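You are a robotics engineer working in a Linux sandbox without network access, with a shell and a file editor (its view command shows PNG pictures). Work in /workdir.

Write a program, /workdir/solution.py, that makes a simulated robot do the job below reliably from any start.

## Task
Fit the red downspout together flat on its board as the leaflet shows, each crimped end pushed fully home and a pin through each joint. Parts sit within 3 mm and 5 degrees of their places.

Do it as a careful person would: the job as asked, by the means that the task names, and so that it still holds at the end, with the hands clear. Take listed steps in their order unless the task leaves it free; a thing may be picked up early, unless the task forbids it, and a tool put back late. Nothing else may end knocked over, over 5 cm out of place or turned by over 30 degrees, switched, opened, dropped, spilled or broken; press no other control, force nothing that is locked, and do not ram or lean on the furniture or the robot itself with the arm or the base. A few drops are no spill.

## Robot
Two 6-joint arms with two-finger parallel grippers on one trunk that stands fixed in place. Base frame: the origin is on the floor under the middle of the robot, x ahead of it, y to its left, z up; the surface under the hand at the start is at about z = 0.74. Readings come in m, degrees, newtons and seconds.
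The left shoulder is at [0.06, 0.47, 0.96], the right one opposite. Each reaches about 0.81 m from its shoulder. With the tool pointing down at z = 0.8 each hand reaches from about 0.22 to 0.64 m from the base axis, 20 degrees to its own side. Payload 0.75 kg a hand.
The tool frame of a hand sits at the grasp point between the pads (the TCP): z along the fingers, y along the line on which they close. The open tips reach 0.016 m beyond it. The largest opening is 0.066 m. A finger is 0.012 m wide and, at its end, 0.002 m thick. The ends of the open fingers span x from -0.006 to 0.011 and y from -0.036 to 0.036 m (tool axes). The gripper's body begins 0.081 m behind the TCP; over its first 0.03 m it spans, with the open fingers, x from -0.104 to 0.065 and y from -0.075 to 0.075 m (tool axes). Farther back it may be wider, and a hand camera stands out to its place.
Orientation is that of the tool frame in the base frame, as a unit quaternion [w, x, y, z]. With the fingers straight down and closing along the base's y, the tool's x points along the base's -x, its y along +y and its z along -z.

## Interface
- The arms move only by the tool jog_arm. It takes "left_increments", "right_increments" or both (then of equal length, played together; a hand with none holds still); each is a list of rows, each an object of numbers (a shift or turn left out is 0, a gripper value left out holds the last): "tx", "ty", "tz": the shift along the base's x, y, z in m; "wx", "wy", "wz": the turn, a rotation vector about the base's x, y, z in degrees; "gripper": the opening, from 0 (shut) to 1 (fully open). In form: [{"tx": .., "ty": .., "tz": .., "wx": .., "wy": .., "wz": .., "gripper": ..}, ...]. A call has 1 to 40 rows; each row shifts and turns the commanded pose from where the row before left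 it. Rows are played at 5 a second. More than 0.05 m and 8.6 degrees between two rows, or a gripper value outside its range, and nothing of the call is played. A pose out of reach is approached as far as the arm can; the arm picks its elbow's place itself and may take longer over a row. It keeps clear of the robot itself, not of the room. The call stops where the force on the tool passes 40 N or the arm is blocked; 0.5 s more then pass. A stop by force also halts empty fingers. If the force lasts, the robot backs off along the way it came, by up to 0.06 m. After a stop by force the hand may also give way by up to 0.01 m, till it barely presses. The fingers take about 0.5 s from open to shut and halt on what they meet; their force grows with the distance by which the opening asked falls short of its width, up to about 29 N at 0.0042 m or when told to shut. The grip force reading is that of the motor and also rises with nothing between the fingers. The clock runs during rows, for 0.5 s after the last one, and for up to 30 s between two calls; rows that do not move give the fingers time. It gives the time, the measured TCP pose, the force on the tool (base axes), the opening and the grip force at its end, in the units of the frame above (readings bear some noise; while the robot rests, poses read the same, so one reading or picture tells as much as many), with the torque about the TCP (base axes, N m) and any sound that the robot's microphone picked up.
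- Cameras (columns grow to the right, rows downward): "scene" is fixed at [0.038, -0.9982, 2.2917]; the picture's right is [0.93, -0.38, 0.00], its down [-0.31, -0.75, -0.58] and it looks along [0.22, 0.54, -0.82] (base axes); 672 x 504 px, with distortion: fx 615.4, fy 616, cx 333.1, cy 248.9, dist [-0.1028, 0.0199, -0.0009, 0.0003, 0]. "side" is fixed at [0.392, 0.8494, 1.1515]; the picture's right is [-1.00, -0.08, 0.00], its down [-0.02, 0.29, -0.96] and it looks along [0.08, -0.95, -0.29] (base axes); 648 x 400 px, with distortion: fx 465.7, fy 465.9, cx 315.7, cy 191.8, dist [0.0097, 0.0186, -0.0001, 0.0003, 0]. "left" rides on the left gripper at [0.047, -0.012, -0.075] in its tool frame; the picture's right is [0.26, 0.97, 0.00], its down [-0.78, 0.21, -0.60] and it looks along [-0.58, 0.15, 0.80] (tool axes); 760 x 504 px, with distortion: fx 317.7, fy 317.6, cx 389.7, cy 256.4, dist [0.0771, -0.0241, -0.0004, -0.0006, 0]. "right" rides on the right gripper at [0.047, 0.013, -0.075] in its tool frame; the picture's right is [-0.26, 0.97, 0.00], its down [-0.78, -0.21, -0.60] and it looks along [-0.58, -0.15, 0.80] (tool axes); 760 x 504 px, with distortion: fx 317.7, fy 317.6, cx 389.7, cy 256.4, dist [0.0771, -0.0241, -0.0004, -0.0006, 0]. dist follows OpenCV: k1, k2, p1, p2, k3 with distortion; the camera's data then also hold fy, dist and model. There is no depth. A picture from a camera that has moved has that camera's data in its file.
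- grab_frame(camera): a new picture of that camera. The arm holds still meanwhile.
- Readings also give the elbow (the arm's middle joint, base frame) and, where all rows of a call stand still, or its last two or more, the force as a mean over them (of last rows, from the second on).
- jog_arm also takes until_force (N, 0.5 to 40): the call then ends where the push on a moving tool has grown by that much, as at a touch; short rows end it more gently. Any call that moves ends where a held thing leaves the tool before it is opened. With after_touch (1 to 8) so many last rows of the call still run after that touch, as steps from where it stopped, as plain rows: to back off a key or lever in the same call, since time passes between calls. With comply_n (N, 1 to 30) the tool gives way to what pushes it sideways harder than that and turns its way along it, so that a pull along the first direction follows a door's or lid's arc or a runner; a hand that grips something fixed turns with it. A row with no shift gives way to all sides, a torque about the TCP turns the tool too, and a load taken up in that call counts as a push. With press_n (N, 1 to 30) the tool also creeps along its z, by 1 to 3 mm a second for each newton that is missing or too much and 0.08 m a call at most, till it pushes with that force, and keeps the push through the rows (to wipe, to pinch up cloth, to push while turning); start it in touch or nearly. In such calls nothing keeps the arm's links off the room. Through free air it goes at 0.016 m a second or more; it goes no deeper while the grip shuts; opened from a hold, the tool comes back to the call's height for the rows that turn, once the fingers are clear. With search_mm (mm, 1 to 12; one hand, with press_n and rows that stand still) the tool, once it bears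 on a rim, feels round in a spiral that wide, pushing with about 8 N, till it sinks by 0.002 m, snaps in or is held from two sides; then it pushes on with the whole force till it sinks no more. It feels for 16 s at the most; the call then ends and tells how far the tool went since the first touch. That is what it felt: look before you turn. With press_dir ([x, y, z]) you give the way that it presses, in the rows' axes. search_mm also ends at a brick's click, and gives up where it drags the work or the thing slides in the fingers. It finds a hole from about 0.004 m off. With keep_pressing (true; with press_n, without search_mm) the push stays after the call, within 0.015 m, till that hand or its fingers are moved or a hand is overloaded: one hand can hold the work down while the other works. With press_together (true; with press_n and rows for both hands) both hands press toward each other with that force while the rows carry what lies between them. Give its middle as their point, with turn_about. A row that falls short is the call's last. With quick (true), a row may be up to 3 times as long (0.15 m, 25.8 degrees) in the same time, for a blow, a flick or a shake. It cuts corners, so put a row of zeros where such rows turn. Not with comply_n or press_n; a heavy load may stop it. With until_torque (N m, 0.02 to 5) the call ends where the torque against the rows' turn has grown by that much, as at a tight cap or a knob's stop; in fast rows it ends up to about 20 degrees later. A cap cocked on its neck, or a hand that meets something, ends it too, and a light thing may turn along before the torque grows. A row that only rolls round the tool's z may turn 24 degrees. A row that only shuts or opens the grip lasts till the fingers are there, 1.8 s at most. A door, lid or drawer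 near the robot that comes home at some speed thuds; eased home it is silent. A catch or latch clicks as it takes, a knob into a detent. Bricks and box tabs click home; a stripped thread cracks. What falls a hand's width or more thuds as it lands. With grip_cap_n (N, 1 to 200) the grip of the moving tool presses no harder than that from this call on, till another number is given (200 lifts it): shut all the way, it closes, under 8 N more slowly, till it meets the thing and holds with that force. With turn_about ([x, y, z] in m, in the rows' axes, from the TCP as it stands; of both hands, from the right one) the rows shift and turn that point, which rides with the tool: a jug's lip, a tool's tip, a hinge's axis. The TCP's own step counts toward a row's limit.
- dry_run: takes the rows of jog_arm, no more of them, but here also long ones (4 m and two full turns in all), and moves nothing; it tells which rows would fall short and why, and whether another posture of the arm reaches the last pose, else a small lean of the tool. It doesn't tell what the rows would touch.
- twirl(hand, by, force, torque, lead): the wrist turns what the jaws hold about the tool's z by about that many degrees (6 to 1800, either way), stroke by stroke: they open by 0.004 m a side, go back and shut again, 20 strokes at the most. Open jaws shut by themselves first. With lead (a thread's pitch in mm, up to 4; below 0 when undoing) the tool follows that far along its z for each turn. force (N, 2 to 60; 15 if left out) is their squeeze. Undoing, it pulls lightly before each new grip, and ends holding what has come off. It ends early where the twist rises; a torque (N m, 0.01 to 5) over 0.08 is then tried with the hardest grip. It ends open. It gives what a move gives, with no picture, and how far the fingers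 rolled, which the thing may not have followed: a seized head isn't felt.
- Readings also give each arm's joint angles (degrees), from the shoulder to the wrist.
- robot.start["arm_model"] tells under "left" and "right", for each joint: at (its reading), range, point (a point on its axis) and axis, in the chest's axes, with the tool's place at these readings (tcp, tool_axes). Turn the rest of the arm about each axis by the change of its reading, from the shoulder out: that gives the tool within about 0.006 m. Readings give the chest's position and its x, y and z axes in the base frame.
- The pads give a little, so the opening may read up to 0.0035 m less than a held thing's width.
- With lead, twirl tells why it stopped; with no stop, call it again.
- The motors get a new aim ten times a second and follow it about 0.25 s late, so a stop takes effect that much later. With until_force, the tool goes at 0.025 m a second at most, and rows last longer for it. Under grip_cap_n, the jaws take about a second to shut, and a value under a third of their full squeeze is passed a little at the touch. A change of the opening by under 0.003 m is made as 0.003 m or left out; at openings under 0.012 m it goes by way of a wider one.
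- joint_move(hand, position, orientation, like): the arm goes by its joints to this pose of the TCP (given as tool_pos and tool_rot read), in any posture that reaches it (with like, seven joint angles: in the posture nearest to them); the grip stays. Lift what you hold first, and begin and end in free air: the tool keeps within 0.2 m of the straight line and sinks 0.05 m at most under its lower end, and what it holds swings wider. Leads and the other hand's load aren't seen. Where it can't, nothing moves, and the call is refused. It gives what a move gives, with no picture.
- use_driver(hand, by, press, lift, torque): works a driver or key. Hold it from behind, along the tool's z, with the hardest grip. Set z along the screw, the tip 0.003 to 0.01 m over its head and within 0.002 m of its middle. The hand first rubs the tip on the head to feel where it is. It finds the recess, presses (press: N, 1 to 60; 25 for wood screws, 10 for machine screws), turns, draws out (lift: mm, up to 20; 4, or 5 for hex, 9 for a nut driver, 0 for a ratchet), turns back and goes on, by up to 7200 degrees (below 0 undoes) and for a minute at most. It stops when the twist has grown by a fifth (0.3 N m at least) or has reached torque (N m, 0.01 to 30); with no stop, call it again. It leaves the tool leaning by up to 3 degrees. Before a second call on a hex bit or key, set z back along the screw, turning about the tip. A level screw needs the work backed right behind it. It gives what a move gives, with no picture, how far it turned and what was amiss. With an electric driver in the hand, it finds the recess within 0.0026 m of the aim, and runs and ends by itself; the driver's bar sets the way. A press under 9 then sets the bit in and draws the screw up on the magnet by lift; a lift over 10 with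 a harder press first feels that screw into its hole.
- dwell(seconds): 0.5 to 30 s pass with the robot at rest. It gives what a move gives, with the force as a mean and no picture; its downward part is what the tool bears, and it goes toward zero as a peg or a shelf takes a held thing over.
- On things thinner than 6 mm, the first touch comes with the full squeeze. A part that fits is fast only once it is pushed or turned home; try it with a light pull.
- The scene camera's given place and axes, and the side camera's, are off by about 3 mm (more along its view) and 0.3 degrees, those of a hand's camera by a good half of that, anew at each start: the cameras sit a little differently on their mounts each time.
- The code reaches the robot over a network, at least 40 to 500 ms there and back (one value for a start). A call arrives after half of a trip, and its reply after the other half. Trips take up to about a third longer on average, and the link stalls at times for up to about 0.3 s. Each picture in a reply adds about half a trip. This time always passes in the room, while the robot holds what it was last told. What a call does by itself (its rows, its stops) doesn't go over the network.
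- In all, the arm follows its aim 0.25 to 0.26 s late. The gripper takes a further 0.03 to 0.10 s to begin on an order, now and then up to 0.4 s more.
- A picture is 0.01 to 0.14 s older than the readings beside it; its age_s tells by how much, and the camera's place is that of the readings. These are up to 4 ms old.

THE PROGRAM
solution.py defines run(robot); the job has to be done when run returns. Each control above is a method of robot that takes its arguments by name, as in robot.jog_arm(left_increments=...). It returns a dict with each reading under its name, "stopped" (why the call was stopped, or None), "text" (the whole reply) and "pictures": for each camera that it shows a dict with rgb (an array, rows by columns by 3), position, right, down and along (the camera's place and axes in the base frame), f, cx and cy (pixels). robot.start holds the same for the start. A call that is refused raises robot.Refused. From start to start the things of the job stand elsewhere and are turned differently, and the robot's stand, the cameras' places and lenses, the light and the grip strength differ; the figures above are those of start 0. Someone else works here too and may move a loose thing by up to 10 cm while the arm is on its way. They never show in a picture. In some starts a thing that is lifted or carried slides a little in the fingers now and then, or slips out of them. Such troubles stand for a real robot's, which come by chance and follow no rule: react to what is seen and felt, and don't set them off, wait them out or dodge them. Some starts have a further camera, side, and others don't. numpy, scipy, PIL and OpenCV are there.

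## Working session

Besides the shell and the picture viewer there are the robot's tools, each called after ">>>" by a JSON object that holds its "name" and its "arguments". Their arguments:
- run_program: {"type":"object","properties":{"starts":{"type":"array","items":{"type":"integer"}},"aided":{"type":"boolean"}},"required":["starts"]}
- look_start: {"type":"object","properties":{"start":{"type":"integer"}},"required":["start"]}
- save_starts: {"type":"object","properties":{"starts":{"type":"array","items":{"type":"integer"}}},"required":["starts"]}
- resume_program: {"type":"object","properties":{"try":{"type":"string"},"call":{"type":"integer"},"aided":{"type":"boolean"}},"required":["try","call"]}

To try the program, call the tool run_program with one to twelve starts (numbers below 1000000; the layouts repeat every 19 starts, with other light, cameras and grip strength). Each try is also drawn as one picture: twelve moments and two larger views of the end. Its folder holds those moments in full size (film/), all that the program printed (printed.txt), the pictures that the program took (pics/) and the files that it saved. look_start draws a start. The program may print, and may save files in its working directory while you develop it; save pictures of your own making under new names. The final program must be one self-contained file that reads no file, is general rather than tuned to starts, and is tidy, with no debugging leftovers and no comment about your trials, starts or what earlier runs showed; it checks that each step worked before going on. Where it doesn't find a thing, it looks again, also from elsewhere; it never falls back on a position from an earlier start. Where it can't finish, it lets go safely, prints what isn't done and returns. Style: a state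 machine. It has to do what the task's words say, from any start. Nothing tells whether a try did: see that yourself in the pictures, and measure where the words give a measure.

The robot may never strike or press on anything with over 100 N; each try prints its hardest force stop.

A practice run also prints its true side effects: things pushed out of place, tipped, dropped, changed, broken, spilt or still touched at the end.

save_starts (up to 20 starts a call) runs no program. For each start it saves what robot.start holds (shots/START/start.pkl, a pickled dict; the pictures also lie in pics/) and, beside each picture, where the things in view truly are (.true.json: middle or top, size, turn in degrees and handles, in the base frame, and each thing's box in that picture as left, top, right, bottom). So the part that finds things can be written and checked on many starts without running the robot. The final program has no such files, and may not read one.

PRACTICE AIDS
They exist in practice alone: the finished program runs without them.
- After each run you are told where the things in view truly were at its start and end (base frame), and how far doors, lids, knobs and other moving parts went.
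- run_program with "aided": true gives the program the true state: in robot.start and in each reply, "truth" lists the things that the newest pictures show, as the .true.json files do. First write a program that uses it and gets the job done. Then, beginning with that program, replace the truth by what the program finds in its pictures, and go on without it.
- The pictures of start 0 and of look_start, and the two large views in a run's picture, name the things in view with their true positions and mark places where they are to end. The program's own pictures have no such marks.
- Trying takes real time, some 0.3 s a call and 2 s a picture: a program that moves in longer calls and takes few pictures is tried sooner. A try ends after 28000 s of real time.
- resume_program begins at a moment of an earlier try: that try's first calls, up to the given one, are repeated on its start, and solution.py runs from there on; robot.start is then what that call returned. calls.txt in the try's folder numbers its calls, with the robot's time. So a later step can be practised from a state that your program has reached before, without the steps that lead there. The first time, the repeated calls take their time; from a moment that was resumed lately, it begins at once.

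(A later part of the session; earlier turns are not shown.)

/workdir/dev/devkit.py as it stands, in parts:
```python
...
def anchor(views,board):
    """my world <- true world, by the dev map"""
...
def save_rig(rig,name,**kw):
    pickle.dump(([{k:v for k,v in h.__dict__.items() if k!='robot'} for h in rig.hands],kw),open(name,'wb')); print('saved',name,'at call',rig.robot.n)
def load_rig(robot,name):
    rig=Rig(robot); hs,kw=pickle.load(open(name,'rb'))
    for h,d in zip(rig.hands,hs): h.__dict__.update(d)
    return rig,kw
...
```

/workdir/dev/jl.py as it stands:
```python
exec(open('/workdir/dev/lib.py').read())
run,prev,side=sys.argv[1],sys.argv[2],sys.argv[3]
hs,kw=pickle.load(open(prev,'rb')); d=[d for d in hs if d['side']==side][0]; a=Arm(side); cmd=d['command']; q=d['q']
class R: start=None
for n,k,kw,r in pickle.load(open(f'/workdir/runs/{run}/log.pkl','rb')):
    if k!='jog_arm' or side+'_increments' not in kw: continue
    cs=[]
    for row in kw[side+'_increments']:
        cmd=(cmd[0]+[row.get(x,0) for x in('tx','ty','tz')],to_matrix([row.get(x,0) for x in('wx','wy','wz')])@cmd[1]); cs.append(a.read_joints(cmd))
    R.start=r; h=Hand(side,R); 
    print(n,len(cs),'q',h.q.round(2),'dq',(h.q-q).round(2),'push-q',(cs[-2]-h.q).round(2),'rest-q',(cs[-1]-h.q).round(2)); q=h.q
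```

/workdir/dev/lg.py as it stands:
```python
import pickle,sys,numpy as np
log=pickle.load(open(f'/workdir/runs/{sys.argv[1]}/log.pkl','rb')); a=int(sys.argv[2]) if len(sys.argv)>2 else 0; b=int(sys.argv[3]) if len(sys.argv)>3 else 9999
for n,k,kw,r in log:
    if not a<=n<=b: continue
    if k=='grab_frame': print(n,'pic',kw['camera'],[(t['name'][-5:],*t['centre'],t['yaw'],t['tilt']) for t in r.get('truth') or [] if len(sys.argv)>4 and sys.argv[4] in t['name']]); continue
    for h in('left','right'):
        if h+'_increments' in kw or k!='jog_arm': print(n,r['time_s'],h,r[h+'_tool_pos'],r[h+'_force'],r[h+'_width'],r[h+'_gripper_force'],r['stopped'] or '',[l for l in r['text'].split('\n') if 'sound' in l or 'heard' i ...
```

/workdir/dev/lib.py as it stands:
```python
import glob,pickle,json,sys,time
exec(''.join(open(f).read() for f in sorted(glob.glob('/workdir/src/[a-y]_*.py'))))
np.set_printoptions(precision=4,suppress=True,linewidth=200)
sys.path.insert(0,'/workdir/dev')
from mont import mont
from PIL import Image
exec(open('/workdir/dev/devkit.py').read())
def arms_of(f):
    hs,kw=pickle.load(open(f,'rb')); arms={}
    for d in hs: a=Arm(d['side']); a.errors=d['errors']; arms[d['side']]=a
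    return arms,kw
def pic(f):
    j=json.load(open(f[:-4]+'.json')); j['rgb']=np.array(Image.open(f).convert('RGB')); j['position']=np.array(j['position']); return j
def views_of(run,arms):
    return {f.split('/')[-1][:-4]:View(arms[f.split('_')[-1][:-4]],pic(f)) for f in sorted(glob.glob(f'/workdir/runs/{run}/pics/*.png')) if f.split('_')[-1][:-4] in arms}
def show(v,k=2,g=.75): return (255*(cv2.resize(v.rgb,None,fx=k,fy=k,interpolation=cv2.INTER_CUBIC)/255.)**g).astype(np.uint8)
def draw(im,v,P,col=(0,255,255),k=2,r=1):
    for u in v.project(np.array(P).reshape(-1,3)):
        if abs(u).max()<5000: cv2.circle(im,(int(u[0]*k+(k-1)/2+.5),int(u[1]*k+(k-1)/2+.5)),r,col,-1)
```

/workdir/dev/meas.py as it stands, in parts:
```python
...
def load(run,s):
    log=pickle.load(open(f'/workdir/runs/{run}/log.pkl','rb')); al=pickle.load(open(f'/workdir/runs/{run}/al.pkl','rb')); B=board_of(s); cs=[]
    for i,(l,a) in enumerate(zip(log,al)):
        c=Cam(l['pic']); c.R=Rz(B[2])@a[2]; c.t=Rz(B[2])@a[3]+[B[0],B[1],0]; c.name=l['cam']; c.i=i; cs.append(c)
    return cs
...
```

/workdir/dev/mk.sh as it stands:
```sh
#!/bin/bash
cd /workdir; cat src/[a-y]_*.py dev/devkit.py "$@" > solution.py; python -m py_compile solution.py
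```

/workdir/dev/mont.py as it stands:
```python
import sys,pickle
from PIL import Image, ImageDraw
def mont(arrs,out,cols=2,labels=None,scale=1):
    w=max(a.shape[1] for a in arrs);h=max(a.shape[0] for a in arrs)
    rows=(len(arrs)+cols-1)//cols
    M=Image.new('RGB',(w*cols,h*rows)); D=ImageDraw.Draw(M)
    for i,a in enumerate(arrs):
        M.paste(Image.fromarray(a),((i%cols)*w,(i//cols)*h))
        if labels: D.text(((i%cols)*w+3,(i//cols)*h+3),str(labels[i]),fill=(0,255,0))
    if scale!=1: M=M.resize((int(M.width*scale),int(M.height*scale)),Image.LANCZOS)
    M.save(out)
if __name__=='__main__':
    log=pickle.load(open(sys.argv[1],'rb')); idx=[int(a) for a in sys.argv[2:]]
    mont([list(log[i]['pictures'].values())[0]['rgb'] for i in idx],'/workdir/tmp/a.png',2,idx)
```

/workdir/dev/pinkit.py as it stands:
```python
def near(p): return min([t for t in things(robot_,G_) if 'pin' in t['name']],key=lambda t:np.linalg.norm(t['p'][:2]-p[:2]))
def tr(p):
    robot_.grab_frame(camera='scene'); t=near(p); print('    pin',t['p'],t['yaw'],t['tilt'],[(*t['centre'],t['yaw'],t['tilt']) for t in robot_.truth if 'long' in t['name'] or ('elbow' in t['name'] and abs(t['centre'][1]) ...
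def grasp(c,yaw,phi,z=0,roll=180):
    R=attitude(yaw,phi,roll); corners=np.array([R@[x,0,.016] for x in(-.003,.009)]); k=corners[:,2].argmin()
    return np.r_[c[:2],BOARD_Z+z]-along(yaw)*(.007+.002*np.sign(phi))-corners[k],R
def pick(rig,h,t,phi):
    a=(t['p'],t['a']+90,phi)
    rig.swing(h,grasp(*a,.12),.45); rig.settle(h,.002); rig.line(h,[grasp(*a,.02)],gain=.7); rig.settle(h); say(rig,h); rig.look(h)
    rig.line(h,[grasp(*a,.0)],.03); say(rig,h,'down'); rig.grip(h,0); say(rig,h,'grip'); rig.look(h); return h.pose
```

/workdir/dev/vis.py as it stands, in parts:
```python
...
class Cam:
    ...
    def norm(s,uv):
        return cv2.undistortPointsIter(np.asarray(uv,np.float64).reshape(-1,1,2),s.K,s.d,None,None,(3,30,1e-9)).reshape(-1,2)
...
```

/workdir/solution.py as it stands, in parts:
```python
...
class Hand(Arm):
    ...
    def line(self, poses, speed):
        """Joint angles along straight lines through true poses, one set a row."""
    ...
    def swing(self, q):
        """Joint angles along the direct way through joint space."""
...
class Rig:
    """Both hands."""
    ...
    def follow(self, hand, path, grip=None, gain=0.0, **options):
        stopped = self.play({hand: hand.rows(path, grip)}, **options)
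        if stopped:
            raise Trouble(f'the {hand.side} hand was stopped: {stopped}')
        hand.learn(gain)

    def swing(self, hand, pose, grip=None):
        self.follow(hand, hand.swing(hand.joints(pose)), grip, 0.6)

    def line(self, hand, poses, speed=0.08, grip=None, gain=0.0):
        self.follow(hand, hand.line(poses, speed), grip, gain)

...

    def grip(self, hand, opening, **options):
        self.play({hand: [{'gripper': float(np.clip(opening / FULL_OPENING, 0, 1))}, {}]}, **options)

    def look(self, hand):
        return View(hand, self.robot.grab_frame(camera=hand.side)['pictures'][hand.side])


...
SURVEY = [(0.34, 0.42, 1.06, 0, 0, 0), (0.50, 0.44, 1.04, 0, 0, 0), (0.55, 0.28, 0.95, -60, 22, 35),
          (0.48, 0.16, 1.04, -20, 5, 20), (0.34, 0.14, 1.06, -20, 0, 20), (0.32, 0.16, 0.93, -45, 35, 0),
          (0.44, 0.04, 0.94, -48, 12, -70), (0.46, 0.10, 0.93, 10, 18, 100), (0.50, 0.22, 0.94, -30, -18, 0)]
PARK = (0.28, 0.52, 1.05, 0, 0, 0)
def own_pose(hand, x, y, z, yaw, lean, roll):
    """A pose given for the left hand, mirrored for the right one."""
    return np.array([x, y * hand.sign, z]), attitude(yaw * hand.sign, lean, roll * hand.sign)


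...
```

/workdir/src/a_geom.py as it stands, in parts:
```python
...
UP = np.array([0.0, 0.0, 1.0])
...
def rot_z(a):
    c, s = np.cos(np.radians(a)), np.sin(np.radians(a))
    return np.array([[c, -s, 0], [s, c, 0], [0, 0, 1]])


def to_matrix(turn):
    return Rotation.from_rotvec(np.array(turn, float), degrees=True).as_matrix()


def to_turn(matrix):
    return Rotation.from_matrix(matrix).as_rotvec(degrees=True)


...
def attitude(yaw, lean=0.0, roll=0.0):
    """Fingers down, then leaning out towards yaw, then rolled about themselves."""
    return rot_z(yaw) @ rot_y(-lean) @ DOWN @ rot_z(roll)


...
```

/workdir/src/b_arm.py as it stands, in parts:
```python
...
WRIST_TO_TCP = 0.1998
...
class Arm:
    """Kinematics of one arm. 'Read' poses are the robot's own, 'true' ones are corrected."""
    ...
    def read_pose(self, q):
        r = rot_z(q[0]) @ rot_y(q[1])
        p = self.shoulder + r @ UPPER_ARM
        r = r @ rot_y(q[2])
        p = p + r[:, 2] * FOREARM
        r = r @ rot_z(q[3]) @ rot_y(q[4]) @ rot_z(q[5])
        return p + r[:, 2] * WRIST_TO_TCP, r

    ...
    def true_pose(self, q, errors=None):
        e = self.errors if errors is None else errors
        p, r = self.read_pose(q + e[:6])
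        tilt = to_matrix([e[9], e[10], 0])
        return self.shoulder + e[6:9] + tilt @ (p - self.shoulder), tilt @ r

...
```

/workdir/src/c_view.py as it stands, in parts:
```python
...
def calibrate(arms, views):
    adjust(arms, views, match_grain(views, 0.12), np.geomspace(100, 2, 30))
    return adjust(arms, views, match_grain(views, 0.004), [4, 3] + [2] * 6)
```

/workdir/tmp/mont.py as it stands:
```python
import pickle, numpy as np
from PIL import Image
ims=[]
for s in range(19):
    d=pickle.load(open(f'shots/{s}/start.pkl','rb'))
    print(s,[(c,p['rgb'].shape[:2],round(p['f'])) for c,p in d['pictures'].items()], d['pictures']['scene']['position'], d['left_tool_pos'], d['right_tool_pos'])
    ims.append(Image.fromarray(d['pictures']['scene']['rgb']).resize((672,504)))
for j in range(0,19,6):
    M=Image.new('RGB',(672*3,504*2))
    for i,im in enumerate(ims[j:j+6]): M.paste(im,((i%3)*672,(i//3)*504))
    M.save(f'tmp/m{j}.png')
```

View /workdir/tmp/a.png

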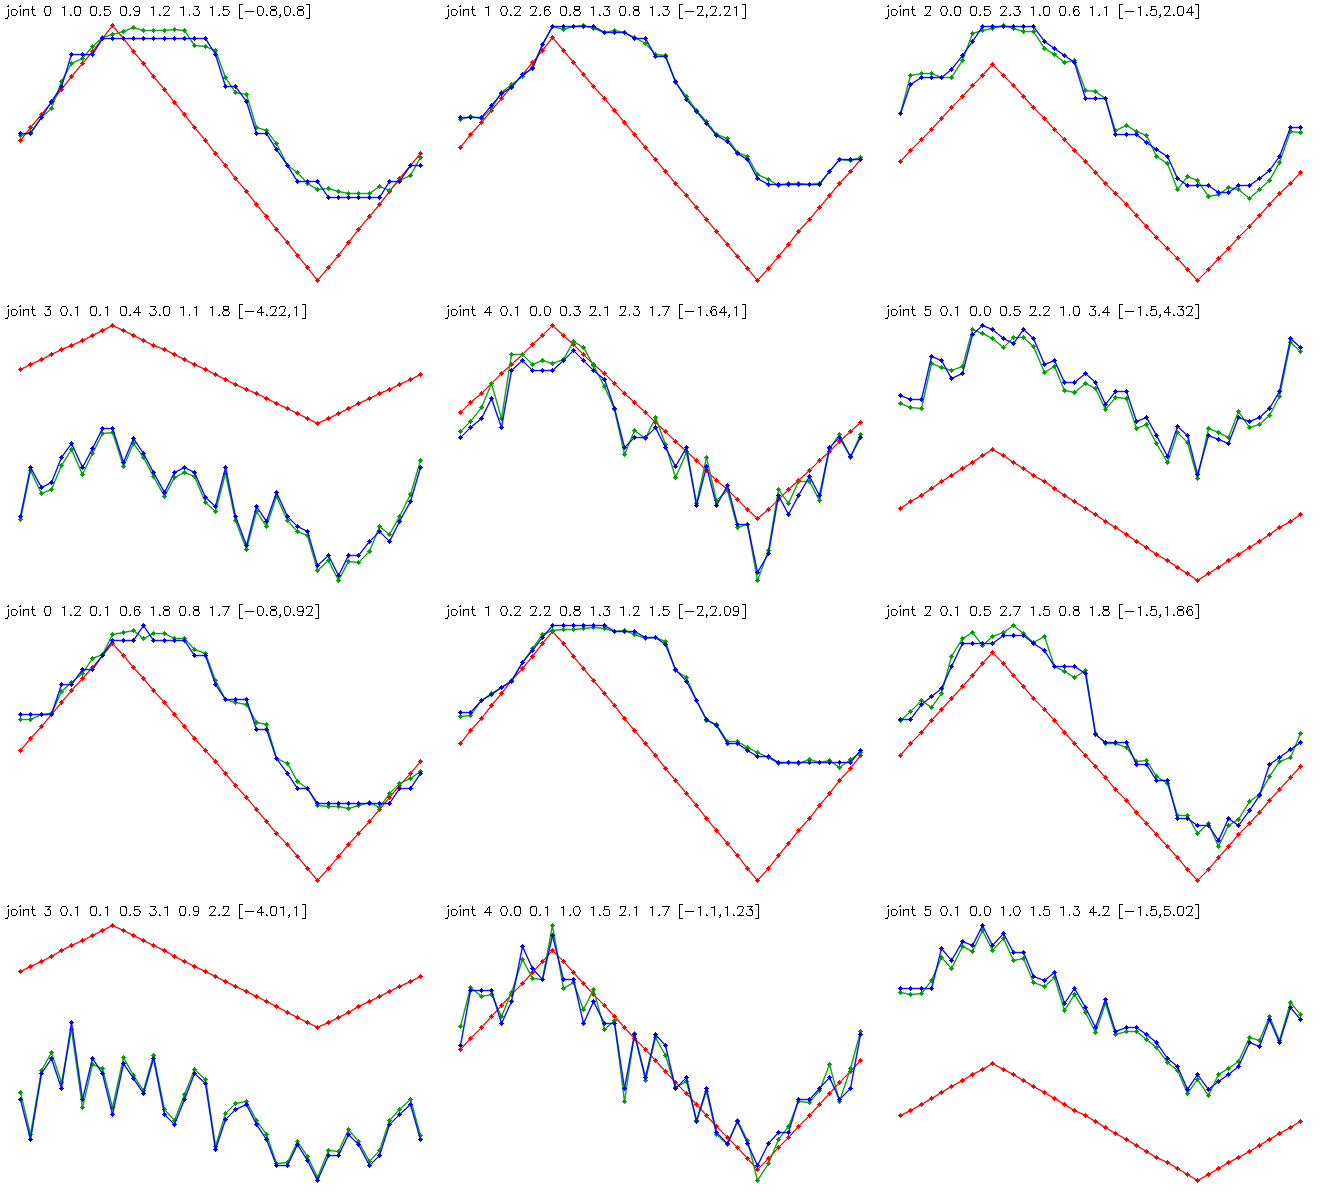

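```bash
cd /workdir; python - <<'EOF'
exec(open('dev/lib.py').read())
a=Arm('left')
for run,sl in(('020',slice(200,240)),('021',slice(200,240))):
    o=pickle.load(open(f'runs/{run}_start0/out.pkl','rb'))[sl]
    for c,q,J,p,r in o[:26]:
        pc,Rc=a.read_pose(c); pm,Rm=a.read_pose(q); Z=rot_z(-c[0])
        print(np.array(J)[[0,1,3,4,5,6]],(Z@(np.array(p)-pc)*1e3).round(1),(Rc.T@to_turn(Rm@Rc.T)).round(2))
    print()
EOF
```

```text
[39.4 53.3 51.3  2.5 21.5 -1.4] [ -3.4  -0.  -14.1] [ 0.79  1.24 -0.03]
[39.4 53.3 51.3  2.4 21.5 -1.4] [ -3.3   0.1 -14. ] [ 0.75  1.24 -0.09]
[39.4 53.3 51.3  2.4 21.6 -1.4] [ -3.   -0.1 -13.7] [ 0.76  1.34 -0.24]
[39.4 53.3 51.3  2.1 21.3 -1.4] [ -2.6   0.8 -13.1] [ 0.64  1.04 -0.11]
[39.4 53.3 51.3  1.9 21.4 -1.3] [ -2.9   0.9 -13.5] [ 0.57  1.14 -0.17]
[39.4 53.3 51.3  1.5 21.4 -1.2] [ -2.8   1.4 -13.4] [ 0.43  1.14 -0.05]
[39.4 53.3 51.3  1.5 21.4 -1.2] [ -2.9   1.3 -13.4] [ 0.43  1.14 -0.2 ]
[39.4 53.3 51.3  2.4 21.4 -2.3] [ -2.8  -0.1 -13.2] [ 0.77  1.13 -0.09]
[39.4 53.3 51.3  2.4 21.4 -2.3] [ -2.8  -0.2 -13.2] [ 0.77  1.13 -0.24]
[39.4 53.3 51.3  2.4 21.4 -2.3] [ -2.8  -0.2 -13.2] [ 0.77  1.13 -0.39]
[39.4 53.3 51.3  2.4 21.4 -2.3] [ -2.8  -0.2 -13.2] [ 0.77  1.13 -0.24]
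[39.4 53.2 51.3  2.4 21.4 -2.3] [ -2.9  -0.1 -13.2] [ 0.77  1.03 -0.09]
[39.4 53.2 51.3  2.4 21.4 -2.3] [ -2.9  -0.1 -13.2] [0.77 1.03 0.06]
[39.4 53.2 51.3  3.1 21.4 -2.5] [ -3.2  -1.  -13.4] [ 1.02  1.03 -0.24]
[39.4 53.2 51.3  3.1 21.4 -2.6] [ -3.1  -1.  -13.3] [1.01 1.03 0.01]
[39.4 53.2 51.3  1.7 21.5 -1.3] [ -3.    0.8 -13.7] [0.5  1.14 0.17]
[39.4 53.2 51.3  2.2 21.5 -1.3] [ -3.    0.2 -13.6] [ 0.68  1.14 -0.15]
[39.4 53.2 51.3  2.2 21.4 -1.3] [ -2.9   0.2 -13.3] [ 0.68  1.04 -0.  ]
[39.4 53.2 51.4  2.2 21.4 -1.3] [ -3.    0.2 -13.4] [0.68 1.15 0.15]
[39.4 53.2 51.5  3.1 21.3 -1.7] [ -3.1  -0.8 -13.9] [ 0.99  1.14 -0.14]
[39.4 53.2 51.6  2.  21.4 -0.8] [ -3.3   0.6 -14.5] [0.59 1.35 0.13]
[39.4 53.2 51.6  1.9 21.4 -0.8] [ -3.3   0.7 -14.4] [0.56 1.35 0.38]
[39.4 53.2 51.5  1.9 21.4 -0.7] [ -3.4   0.8 -14.4] [0.55 1.25 0.43]
[39.4 53.2 51.4  1.7 21.7 -0.5] [ -3.6   1.  -13.9] [0.48 1.45 0.57]
[39.4 53.2 51.3  1.7 21.7  0. ] [ -3.4   0.9 -13.7] [0.48 1.36 0.22]
[39.4 53.2 51.3  1.8 21.7  0.1] [ -3.2   0.9 -13.5] [0.51 1.36 0.18]

[39.4 53.3 51.1  1.9 21.4 -1.1] [ -2.    0.5 -12.2] [0.57 0.95 0.23]
[39.4 53.3 51.1  2.  21.7 -1. ] [ -2.9   0.3 -12.9] [ 0.61  1.25 -0.11]
[39.4 53.3 51.1  1.5 21.7 -1. ] [ -2.7   0.9 -12.8] [0.43 1.25 0.21]
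[39.4 53.3 51.1  2.7 21.7 -2. ] [ -2.5  -0.5 -12.5] [ 0.88  1.24 -0.06]
[39.4 53.3 51.2  2.  21.4 -1.9] [ -2.4   0.4 -12.5] [0.62 1.04 0.34]
[39.5 53.3 51.2  1.7 21.5 -1.5] [ -2.6   0.8 -12.7] [0.59 1.14 0.13]
[39.5 53.3 51.2  1.4 21.3 -1.6] [ -2.2   1.1 -12.3] [0.48 0.94 0.36]
[39.5 53.3 51.3  2.6 21.6 -2.5] [ -2.9  -0.6 -13.9] [ 0.93  1.33 -0.02]
[39.4 53.3 51.2  2.4 21.6 -2.7] [ -2.7  -0.2 -13.6] [0.78 1.23 0.16]
[39.4 53.3 51.2  2.6 21.8 -2.6] [ -3.1  -0.5 -14.1] [ 0.86  1.43 -0.27]
[39.4 53.3 51.2  1.8 21.5 -2.4] [ -2.6   0.5 -13. ] [0.56 1.14 0.42]
[39.5 53.3 51.1  2.6 21.7 -2.3] [ -2.7  -0.6 -12.9] [ 0.93  1.23 -0.21]
[39.4 53.3 51.2  2.4 21.2 -2.6] [ -2.3  -0.1 -12.1] [0.76 0.83 0.36]
[39.4 53.3 51.2  2.3 21.5 -2.4] [ -2.8  -0.1 -13.2] [0.73 1.13 0.41]
[39.4 53.3 51.2  1.8 21.8 -1.8] [ -3.2   0.5 -13.8] [0.56 1.44 0.43]
[39.4 53.3 51.2  2.  21.3 -1.9] [ -2.4   0.5 -12.6] [0.61 0.94 0.49]
[39.4 53.3 51.2  2.  21.6 -1.4] [ -2.9   0.3 -13.4] [0.61 1.24 0.14]
[39.4 53.3 51.2  1.8 21.8 -1.4] [ -3.1   0.4 -13.7] [0.54 1.45 0.48]
[39.4 53.3 51.2  2.2 21.7 -1.6] [ -2.9  -0.1 -13.4] [0.69 1.34 0.45]
[39.4 53.3 51.1  2.2 21.5 -1.4] [ -2.5   0.2 -12.3] [0.68 1.05 0.4 ]
[39.4 53.3 51.1  1.9 21.4 -0.9] [ -2.5   0.6 -12.3] [0.57 0.95 0.33]
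[39.4 53.3 51.1  2.3 21.7 -1.2] [ -2.8  -0.  -13.2] [0.71 1.25 0.41]
[39.4 53.3 51.1  2.3 21.8 -1.2] [ -2.8  -0.1 -13.2] [0.71 1.35 0.56]
[39.4 53.3 51.1  2.3 21.8 -0.5] [ -2.9   0.  -13.3] [0.7  1.36 0.01]
[39.4 53.3 51.   2.1 21.9 -0.6] [ -2.9   0.2 -13.1] [0.64 1.35 0.45]
[39.4 53.3 51.1  2.1 21.7 -0.2] [ -2.5   0.1 -12.7] [0.63 1.26 0.2 ]
```

```bash
cd /workdir; python - <<'EOF'
s=open('src/d_hand.py').read()
s=s.replace('''    def grip(self, hand, opening''','''    def trim(self, hand, point, target, within, tries=6):
        """Swings the tool about the wrist until its point stands over the target; the stiffer joints stay at rest."""
        for left in range(tries, -1, -1):
            p, r = hand.pose
            miss = (target - p - r @ point)[:2]
            if np.linalg.norm(miss) < within or not left:
                return np.linalg.norm(miss)
            p, r = hand.true_pose(hand.goal)
            wrist = p - r[:, 2] * WRIST_TO_TCP
            lever = p + r @ point - wrist
            turn = to_matrix(0.7 * np.degrees(np.cross(lever, np.r_[miss, -lever[:2] @ miss / lever[2]]) / (lever @ lever)))
            self.follow(hand, hand.line([(wrist + turn @ (p - wrist), turn @ r)], 0.05))

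    def shift(self, hand, by, speed, **options):
        p, r = hand.true_pose(hand.goal)
        self.follow(hand, hand.line([(p + by, r)], speed), **options)

    def grip(self, hand, opening''')
open('src/d_hand.py','w').write(s)
EOF
cat > dev/x9.py <<'EOF'
def main(robot):
    global robot_,G_
    rig,kw=load_rig(robot,'/workdir/runs/019_start0/rig.pkl'); robot.truth=kw['truth']; G=kw['G']; robot_,G_=robot,G; h=rig.left
    tip=kw['tip']; hole=np.array([.6324,-.0029,.830])
    def rel(tag): p,R=h.pose; print(robot.n,tag,((p+R@tip-hole)*1e3).round(1),h.force,[l for l in rig.reply['text'].split('\n') if 'sound' in l or 'hear' in l or 'click' in l])
    for off in ([0,.001,0],):
        print(rig.trim(h,tip,hole+off,.0005)); rel('trim')
        for dz in (.003,.003,.003,.004,.004,.004,.004,.004,.004,.004):
            rig.shift(h,-UP*dz,.015); rel(dz)
        rig.look(h); tr(hole)
    rig.grip(h,.03); rel('open'); tr(hole); rig.look(h)
EOF
dev/mk.sh dev/pinkit.py dev/x9.py
```

```text
(no output)
```

>>> {"name": "resume_program", "arguments": {"try": "019_start0", "call": 146, "aided": true}}

```text
start 0: the program ran to its end; ended at 311 s after 21 calls; force stops 0; side effects: none; picture: runs/022_start0/film.png
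truly, at the start (base frame, m): red elbow middle [0.363, 0.259, 0.792], turned -176.0 degrees; short red pipe middle [0.508, -0.043, 0.792], turned -88.0 degrees; red elbow middle [0.584, 0.293, 0.792], turned -15.0 degrees; long red pipe middle [0.635, -0.089, 0.792], turned -90.0 degrees; red elbow middle [0.599, -0.41, 0.792], turned -90.0 degrees; medium red pipe middle [0.382, -0.459, 0.792], turned -14.0 degrees; sheet pin middle [0.55, 0.173, 0.758], turned 60.0 degrees; sheet pin middle [0.582, -0.093, 0.758], turned -135.0 degrees; sheet pin middle [0.566, -0.21, 0.758], turned 57.0 degrees; sheet pin middle [0.583, -0.004, 0.758], turned -89.0 degrees; sheet pin middle [0.47, 0.039, 0.758], turned 66.0 degrees; downspout kit board middle [0.5, -0.05, 0.755], turned -90.0 degrees
truly, at the end (base frame, m): red elbow middle [0.364, 0.259, 0.792], turned -176.0 degrees; short red pipe middle [0.508, -0.043, 0.792], turned -88.0 degrees; red elbow middle [0.606, 0.052, 0.792], turned -13.0 degrees; long red pipe middle [0.636, -0.085, 0.792], turned -88.0 degrees; red elbow middle [0.599, -0.41, 0.792], turned -90.0 degrees; medium red pipe middle [0.382, -0.459, 0.792], turned -14.0 degrees; sheet pin middle [0.633, -0.001, 0.838], turned 3.0 degrees; sheet pin middle [0.577, -0.098, 0.759], turned -135.0 degrees; sheet pin middle [0.562, -0.217, 0.759], turned 57.0 degrees; sheet pin middle [0.582, -0.01, 0.758], turned -89.0 degrees; sheet pin middle [0.473, 0.046, 0.759], turned 66.0 degrees; downspout kit board middle [0.5, -0.05, 0.755], turned -90.0 degrees; downspout leaflet middle [0.931, 0.094, 0.873], turned -86.0 degrees; orange crew t-shirt middle [0.833, -0.353, 0.784], its own corners (two of the hem, then the upper outer ends) [[0.927,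 -0.345, 0.743], [0.823, -0.372, 0.742], [0.914, -0.224, 0.752], [0.902, -0.412, 0.741]], the middle of its top edge [0.723, -0.321, 0.744], 12% lying open
0.0015803086284652827
6 trim [ 0.4 -0.5  6.5] [ 6.4 -5.8 -0.4] []
7 0.003 [-0.4  1.   3.3] [ 5.9 -4.6  0.8] []
8 0.003 [-0.9  2.3 -1.1] [-2.3  1.5 -1.1] []
9 0.003 [-0.3  1.9 -2. ] [ 6.  -5.   0.4] []
10 0.004 [-0.5  2.8 -6.5] [ 2.  -1.5 -0.5] []
11 0.004 [ -1.2   2.9 -12.6] [-0.4  0.7 -1.1] []
12 0.004 [ -0.2   1.8 -12.8] [-0.2  1.7 -0.6] []
13 0.004 [  0.8   1.6 -12.8] [-4.2  3.1  0.9] []
14 0.004 [  3.4   1.  -12. ] [0.5 0.5 1.5] []
15 0.004 [  4.2   1.  -12.2] [-3.4  2.9  4.6] []
16 0.004 [  5.7   0.5 -12. ] [-8.6  7.6  7.1] []
    pin [ 0.6362 -0.0021  0.839 ] -5.0 2 [(0.607, 0.052, 0.794, -13.0, 178), (0.636, -0.085, 0.793, -88.0, 2)]
19 open [  5.8   0.5 -11.8] [-1.39  1.27  0.28] []
    pin [ 0.6332 -0.0011  0.838 ] 3.0 0 [(0.606, 0.052, 0.792, -13.0, 180), (0.636, -0.085, 0.792, -88.0, 0)]
```

```bash
cd /workdir; python dev/jl.py 022_start0 runs/019_start0/rig.pkl left; python dev/lg.py 022_start0 0 7
```

```text
1 4 q [-39.31  56.19  50.95   0.24  18.66  -0.94] dq [ 0.02 -0.03  0.15  1.13  0.88 -0.92] push-q [ 0.08 -1.55  0.02 -0.72  0.18  0.29] rest-q [ 0.08 -1.55  0.02 -0.85  0.08  0.62]
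2 4 q [-39.31  56.21  51.01  -1.68  18.68   0.57] dq [ 0.01  0.02  0.06 -1.91  0.03  1.52] push-q [ 0.07 -1.56 -0.03  0.67  0.29 -0.33] rest-q [ 0.07 -1.56 -0.03  0.81  0.19 -0.66]
3 4 q [-39.31  56.09  51.27   0.83  19.04  -1.83] dq [-0.   -0.11  0.26  2.51  0.35 -2.41] push-q [ 0.07 -1.45 -0.29 -0.51 -0.02  0.44] rest-q [ 0.07 -1.45 -0.29 -0.64 -0.1   0.78]
4 4 q [-39.33  56.11  51.17  -0.72  18.82  -0.3 ] dq [-0.02  0.02 -0.1  -1.55 -0.21  1.54] push-q [ 0.1  -1.46 -0.19  0.14 -0.41  0.16] rest-q [ 0.1  -1.46 -0.19  0.27 -0.3  -0.18]
5 4 q [-39.31  56.1   50.92   0.62  18.48  -1.83] dq [ 0.03 -0.01 -0.25  1.34 -0.34 -1.53] push-q [ 0.07 -1.46  0.06 -0.32 -0.22  0.46] rest-q [ 0.07 -1.46  0.06 -0.46 -0.12  0.79]
6 4 q [-39.32  56.16  51.    -0.76  18.34  -0.35] dq [-0.01  0.06  0.08 -1.39 -0.14  1.48] push-q [ 0.08 -1.52 -0.02  0.34  0.47  0.06] rest-q [ 0.08 -1.52 -0.02  0.47  0.38 -0.27]
7 5 q [-39.29  56.1   51.64  -0.63  17.96  -0.07] dq [ 0.03 -0.06  0.64  0.13 -0.38  0.28] push-q [ 0.05 -0.43 -0.27  0.37  0.32 -0.61] rest-q [ 0.05 -1.2  -0.59  0.35  0.42 -0.57]
8 5 q [-39.28  56.35  51.81  -0.05  17.94  -0.94] dq [ 0.01  0.24  0.17  0.58 -0.02 -0.87] push-q [ 0.04 -0.4  -0.4  -0.19 -0.    0.25] rest-q [ 0.04 -1.17 -0.69 -0.21  0.1   0.29]
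9 5 q [-39.29  56.41  52.18   0.17  17.01  -1.17] dq [-0.01  0.06  0.37  0.22 -0.93 -0.23] push-q [ 0.05 -0.18 -0.74 -0.4   0.59  0.46] rest-q [ 0.05 -0.96 -1.   -0.42  0.69  0.5 ]
10 5 q [-39.35  56.72  52.32   1.23  16.76  -1.95] dq [-0.06  0.32  0.14  1.06 -0.26 -0.78] push-q [ 0.1  -0.13 -0.8  -1.43  0.41  1.21] rest-q [ 0.1  -0.9  -1.07 -1.46  0.51  1.27]
11 5 q [-39.22  57.26  52.3   -0.63  16.53  -0.14] dq [ 0.13  0.54 -0.02 -1.86 -0.22  1.82] push-q [-0.03 -0.29 -0.79  0.44  0.2  -0.63] rest-q [-0.02 -1.06 -1.01  0.42  0.3  -0.57]
12 5 q [-39.25  57.45  52.26  -0.35  15.88  -0.58] dq [-0.03  0.19 -0.04  0.28 -0.66 -0.44] push-q [-0.   -0.09 -0.78  0.19  0.44 -0.22] rest-q [ 0.   -0.87 -0.93  0.16  0.54 -0.15]
13 5 q [-39.24  57.62  52.04  -0.08  15.73  -0.64] dq [ 0.01  0.17 -0.22  0.27 -0.15 -0.06] push-q [-0.01  0.14 -0.61 -0.06  0.17 -0.18] rest-q [-0.01 -0.64 -0.69 -0.08  0.27 -0.12]
14 5 q [-39.16  57.93  51.63   0.2   15.24  -1.03] dq [ 0.08  0.31 -0.41  0.28 -0.5  -0.39] push-q [-0.09  0.23 -0.27 -0.31  0.26  0.18] rest-q [-0.09 -0.54 -0.28 -0.34  0.36  0.25]
15 5 q [-39.16  58.05  51.56   0.7   14.99  -1.43] dq [-0.    0.12 -0.07  0.5  -0.25 -0.4 ] push-q [-0.09  0.52 -0.29 -0.79  0.11  0.56] rest-q [-0.09 -0.26 -0.21 -0.82  0.21  0.63]
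16 5 q [-39.1   58.27  51.34   0.51  14.59  -1.41] dq [ 0.06  0.21 -0.22 -0.19 -0.4   0.02] push-q [-0.16  0.72 -0.17 -0.57  0.12  0.51] rest-q [-0.15 -0.05 -0.02 -0.6   0.22  0.58]
19 2 q [-39.08  58.27  51.3    0.24  14.63  -1.03] dq [ 0.02  0.   -0.04 -0.28  0.04  0.39] push-q [-0.18 -0.06  0.02 -0.33  0.18  0.2 ] rest-q [-0.18 -0.06  0.02 -0.33  0.18  0.2 ]
1 282.1 left [0.6258, 0.007, 0.8722] [7.2, -5.6, -0.1] 0.0115 29.5  
2 283.8 left [0.6243, 0.0056, 0.8715] [2.1, -2.6, -1.3] 0.0115 29.4  
3 285.3 left [0.6249, 0.0087, 0.8699] [-5.3, 4.3, -1.0] 0.0115 29.0  
4 286.9 left [0.6242, 0.0066, 0.8711] [-5.2, 3.9, 0.9] 0.0115 28.8  
5 288.5 left [0.6266, 0.007, 0.8741] [-0.1, 0.3, 0.4] 0.0115 29.5  
6 290.1 left [0.6255, 0.0058, 0.8731] [6.4, -5.8, -0.4] 0.0115 29.2  
7 291.8 left [0.6247, 0.0071, 0.8699] [5.9, -4.6, 0.8] 0.0115 28.9  
```

```bash
cd /workdir; cat > dev/x1.py <<'EOF'
def main(robot):
    rig=Rig(robot); views=[]; T0=robot.truth; board=[t for t in robot.truth if 'board' in t['name']][0]
    for h in rig.hands: rig.swing(h,own_pose(h,*PARK))
    hist=[]
    for h in rig.hands:
        for s in SURVEY:
            rig.swing(h,own_pose(h,*s)); views.append(rig.look(h)); hist.append(robot.truth)
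        if h is rig.left: rig.swing(h,(np.array([.6,.12,.95]),attitude(-20,55))); robot.grab_frame(camera='left')
        rig.swing(h,own_pose(h,*PARK))
    t0=time.time(); ag=calibrate(rig.hands,views); print(round(time.time()-t0),ag.sum(1).astype(int),ag[:9,9:].sum())
    G=anchor(views,board); print(G)
    robot.grab_frame(camera='scene')
    save_rig(rig,'rig.pkl',G=G,truth=robot.truth,first=T0,hist=hist,poses=[(v.place,v.axes) for v in views])
EOF
dev/mk.sh dev/x1.py
```

```text
(no output)
```

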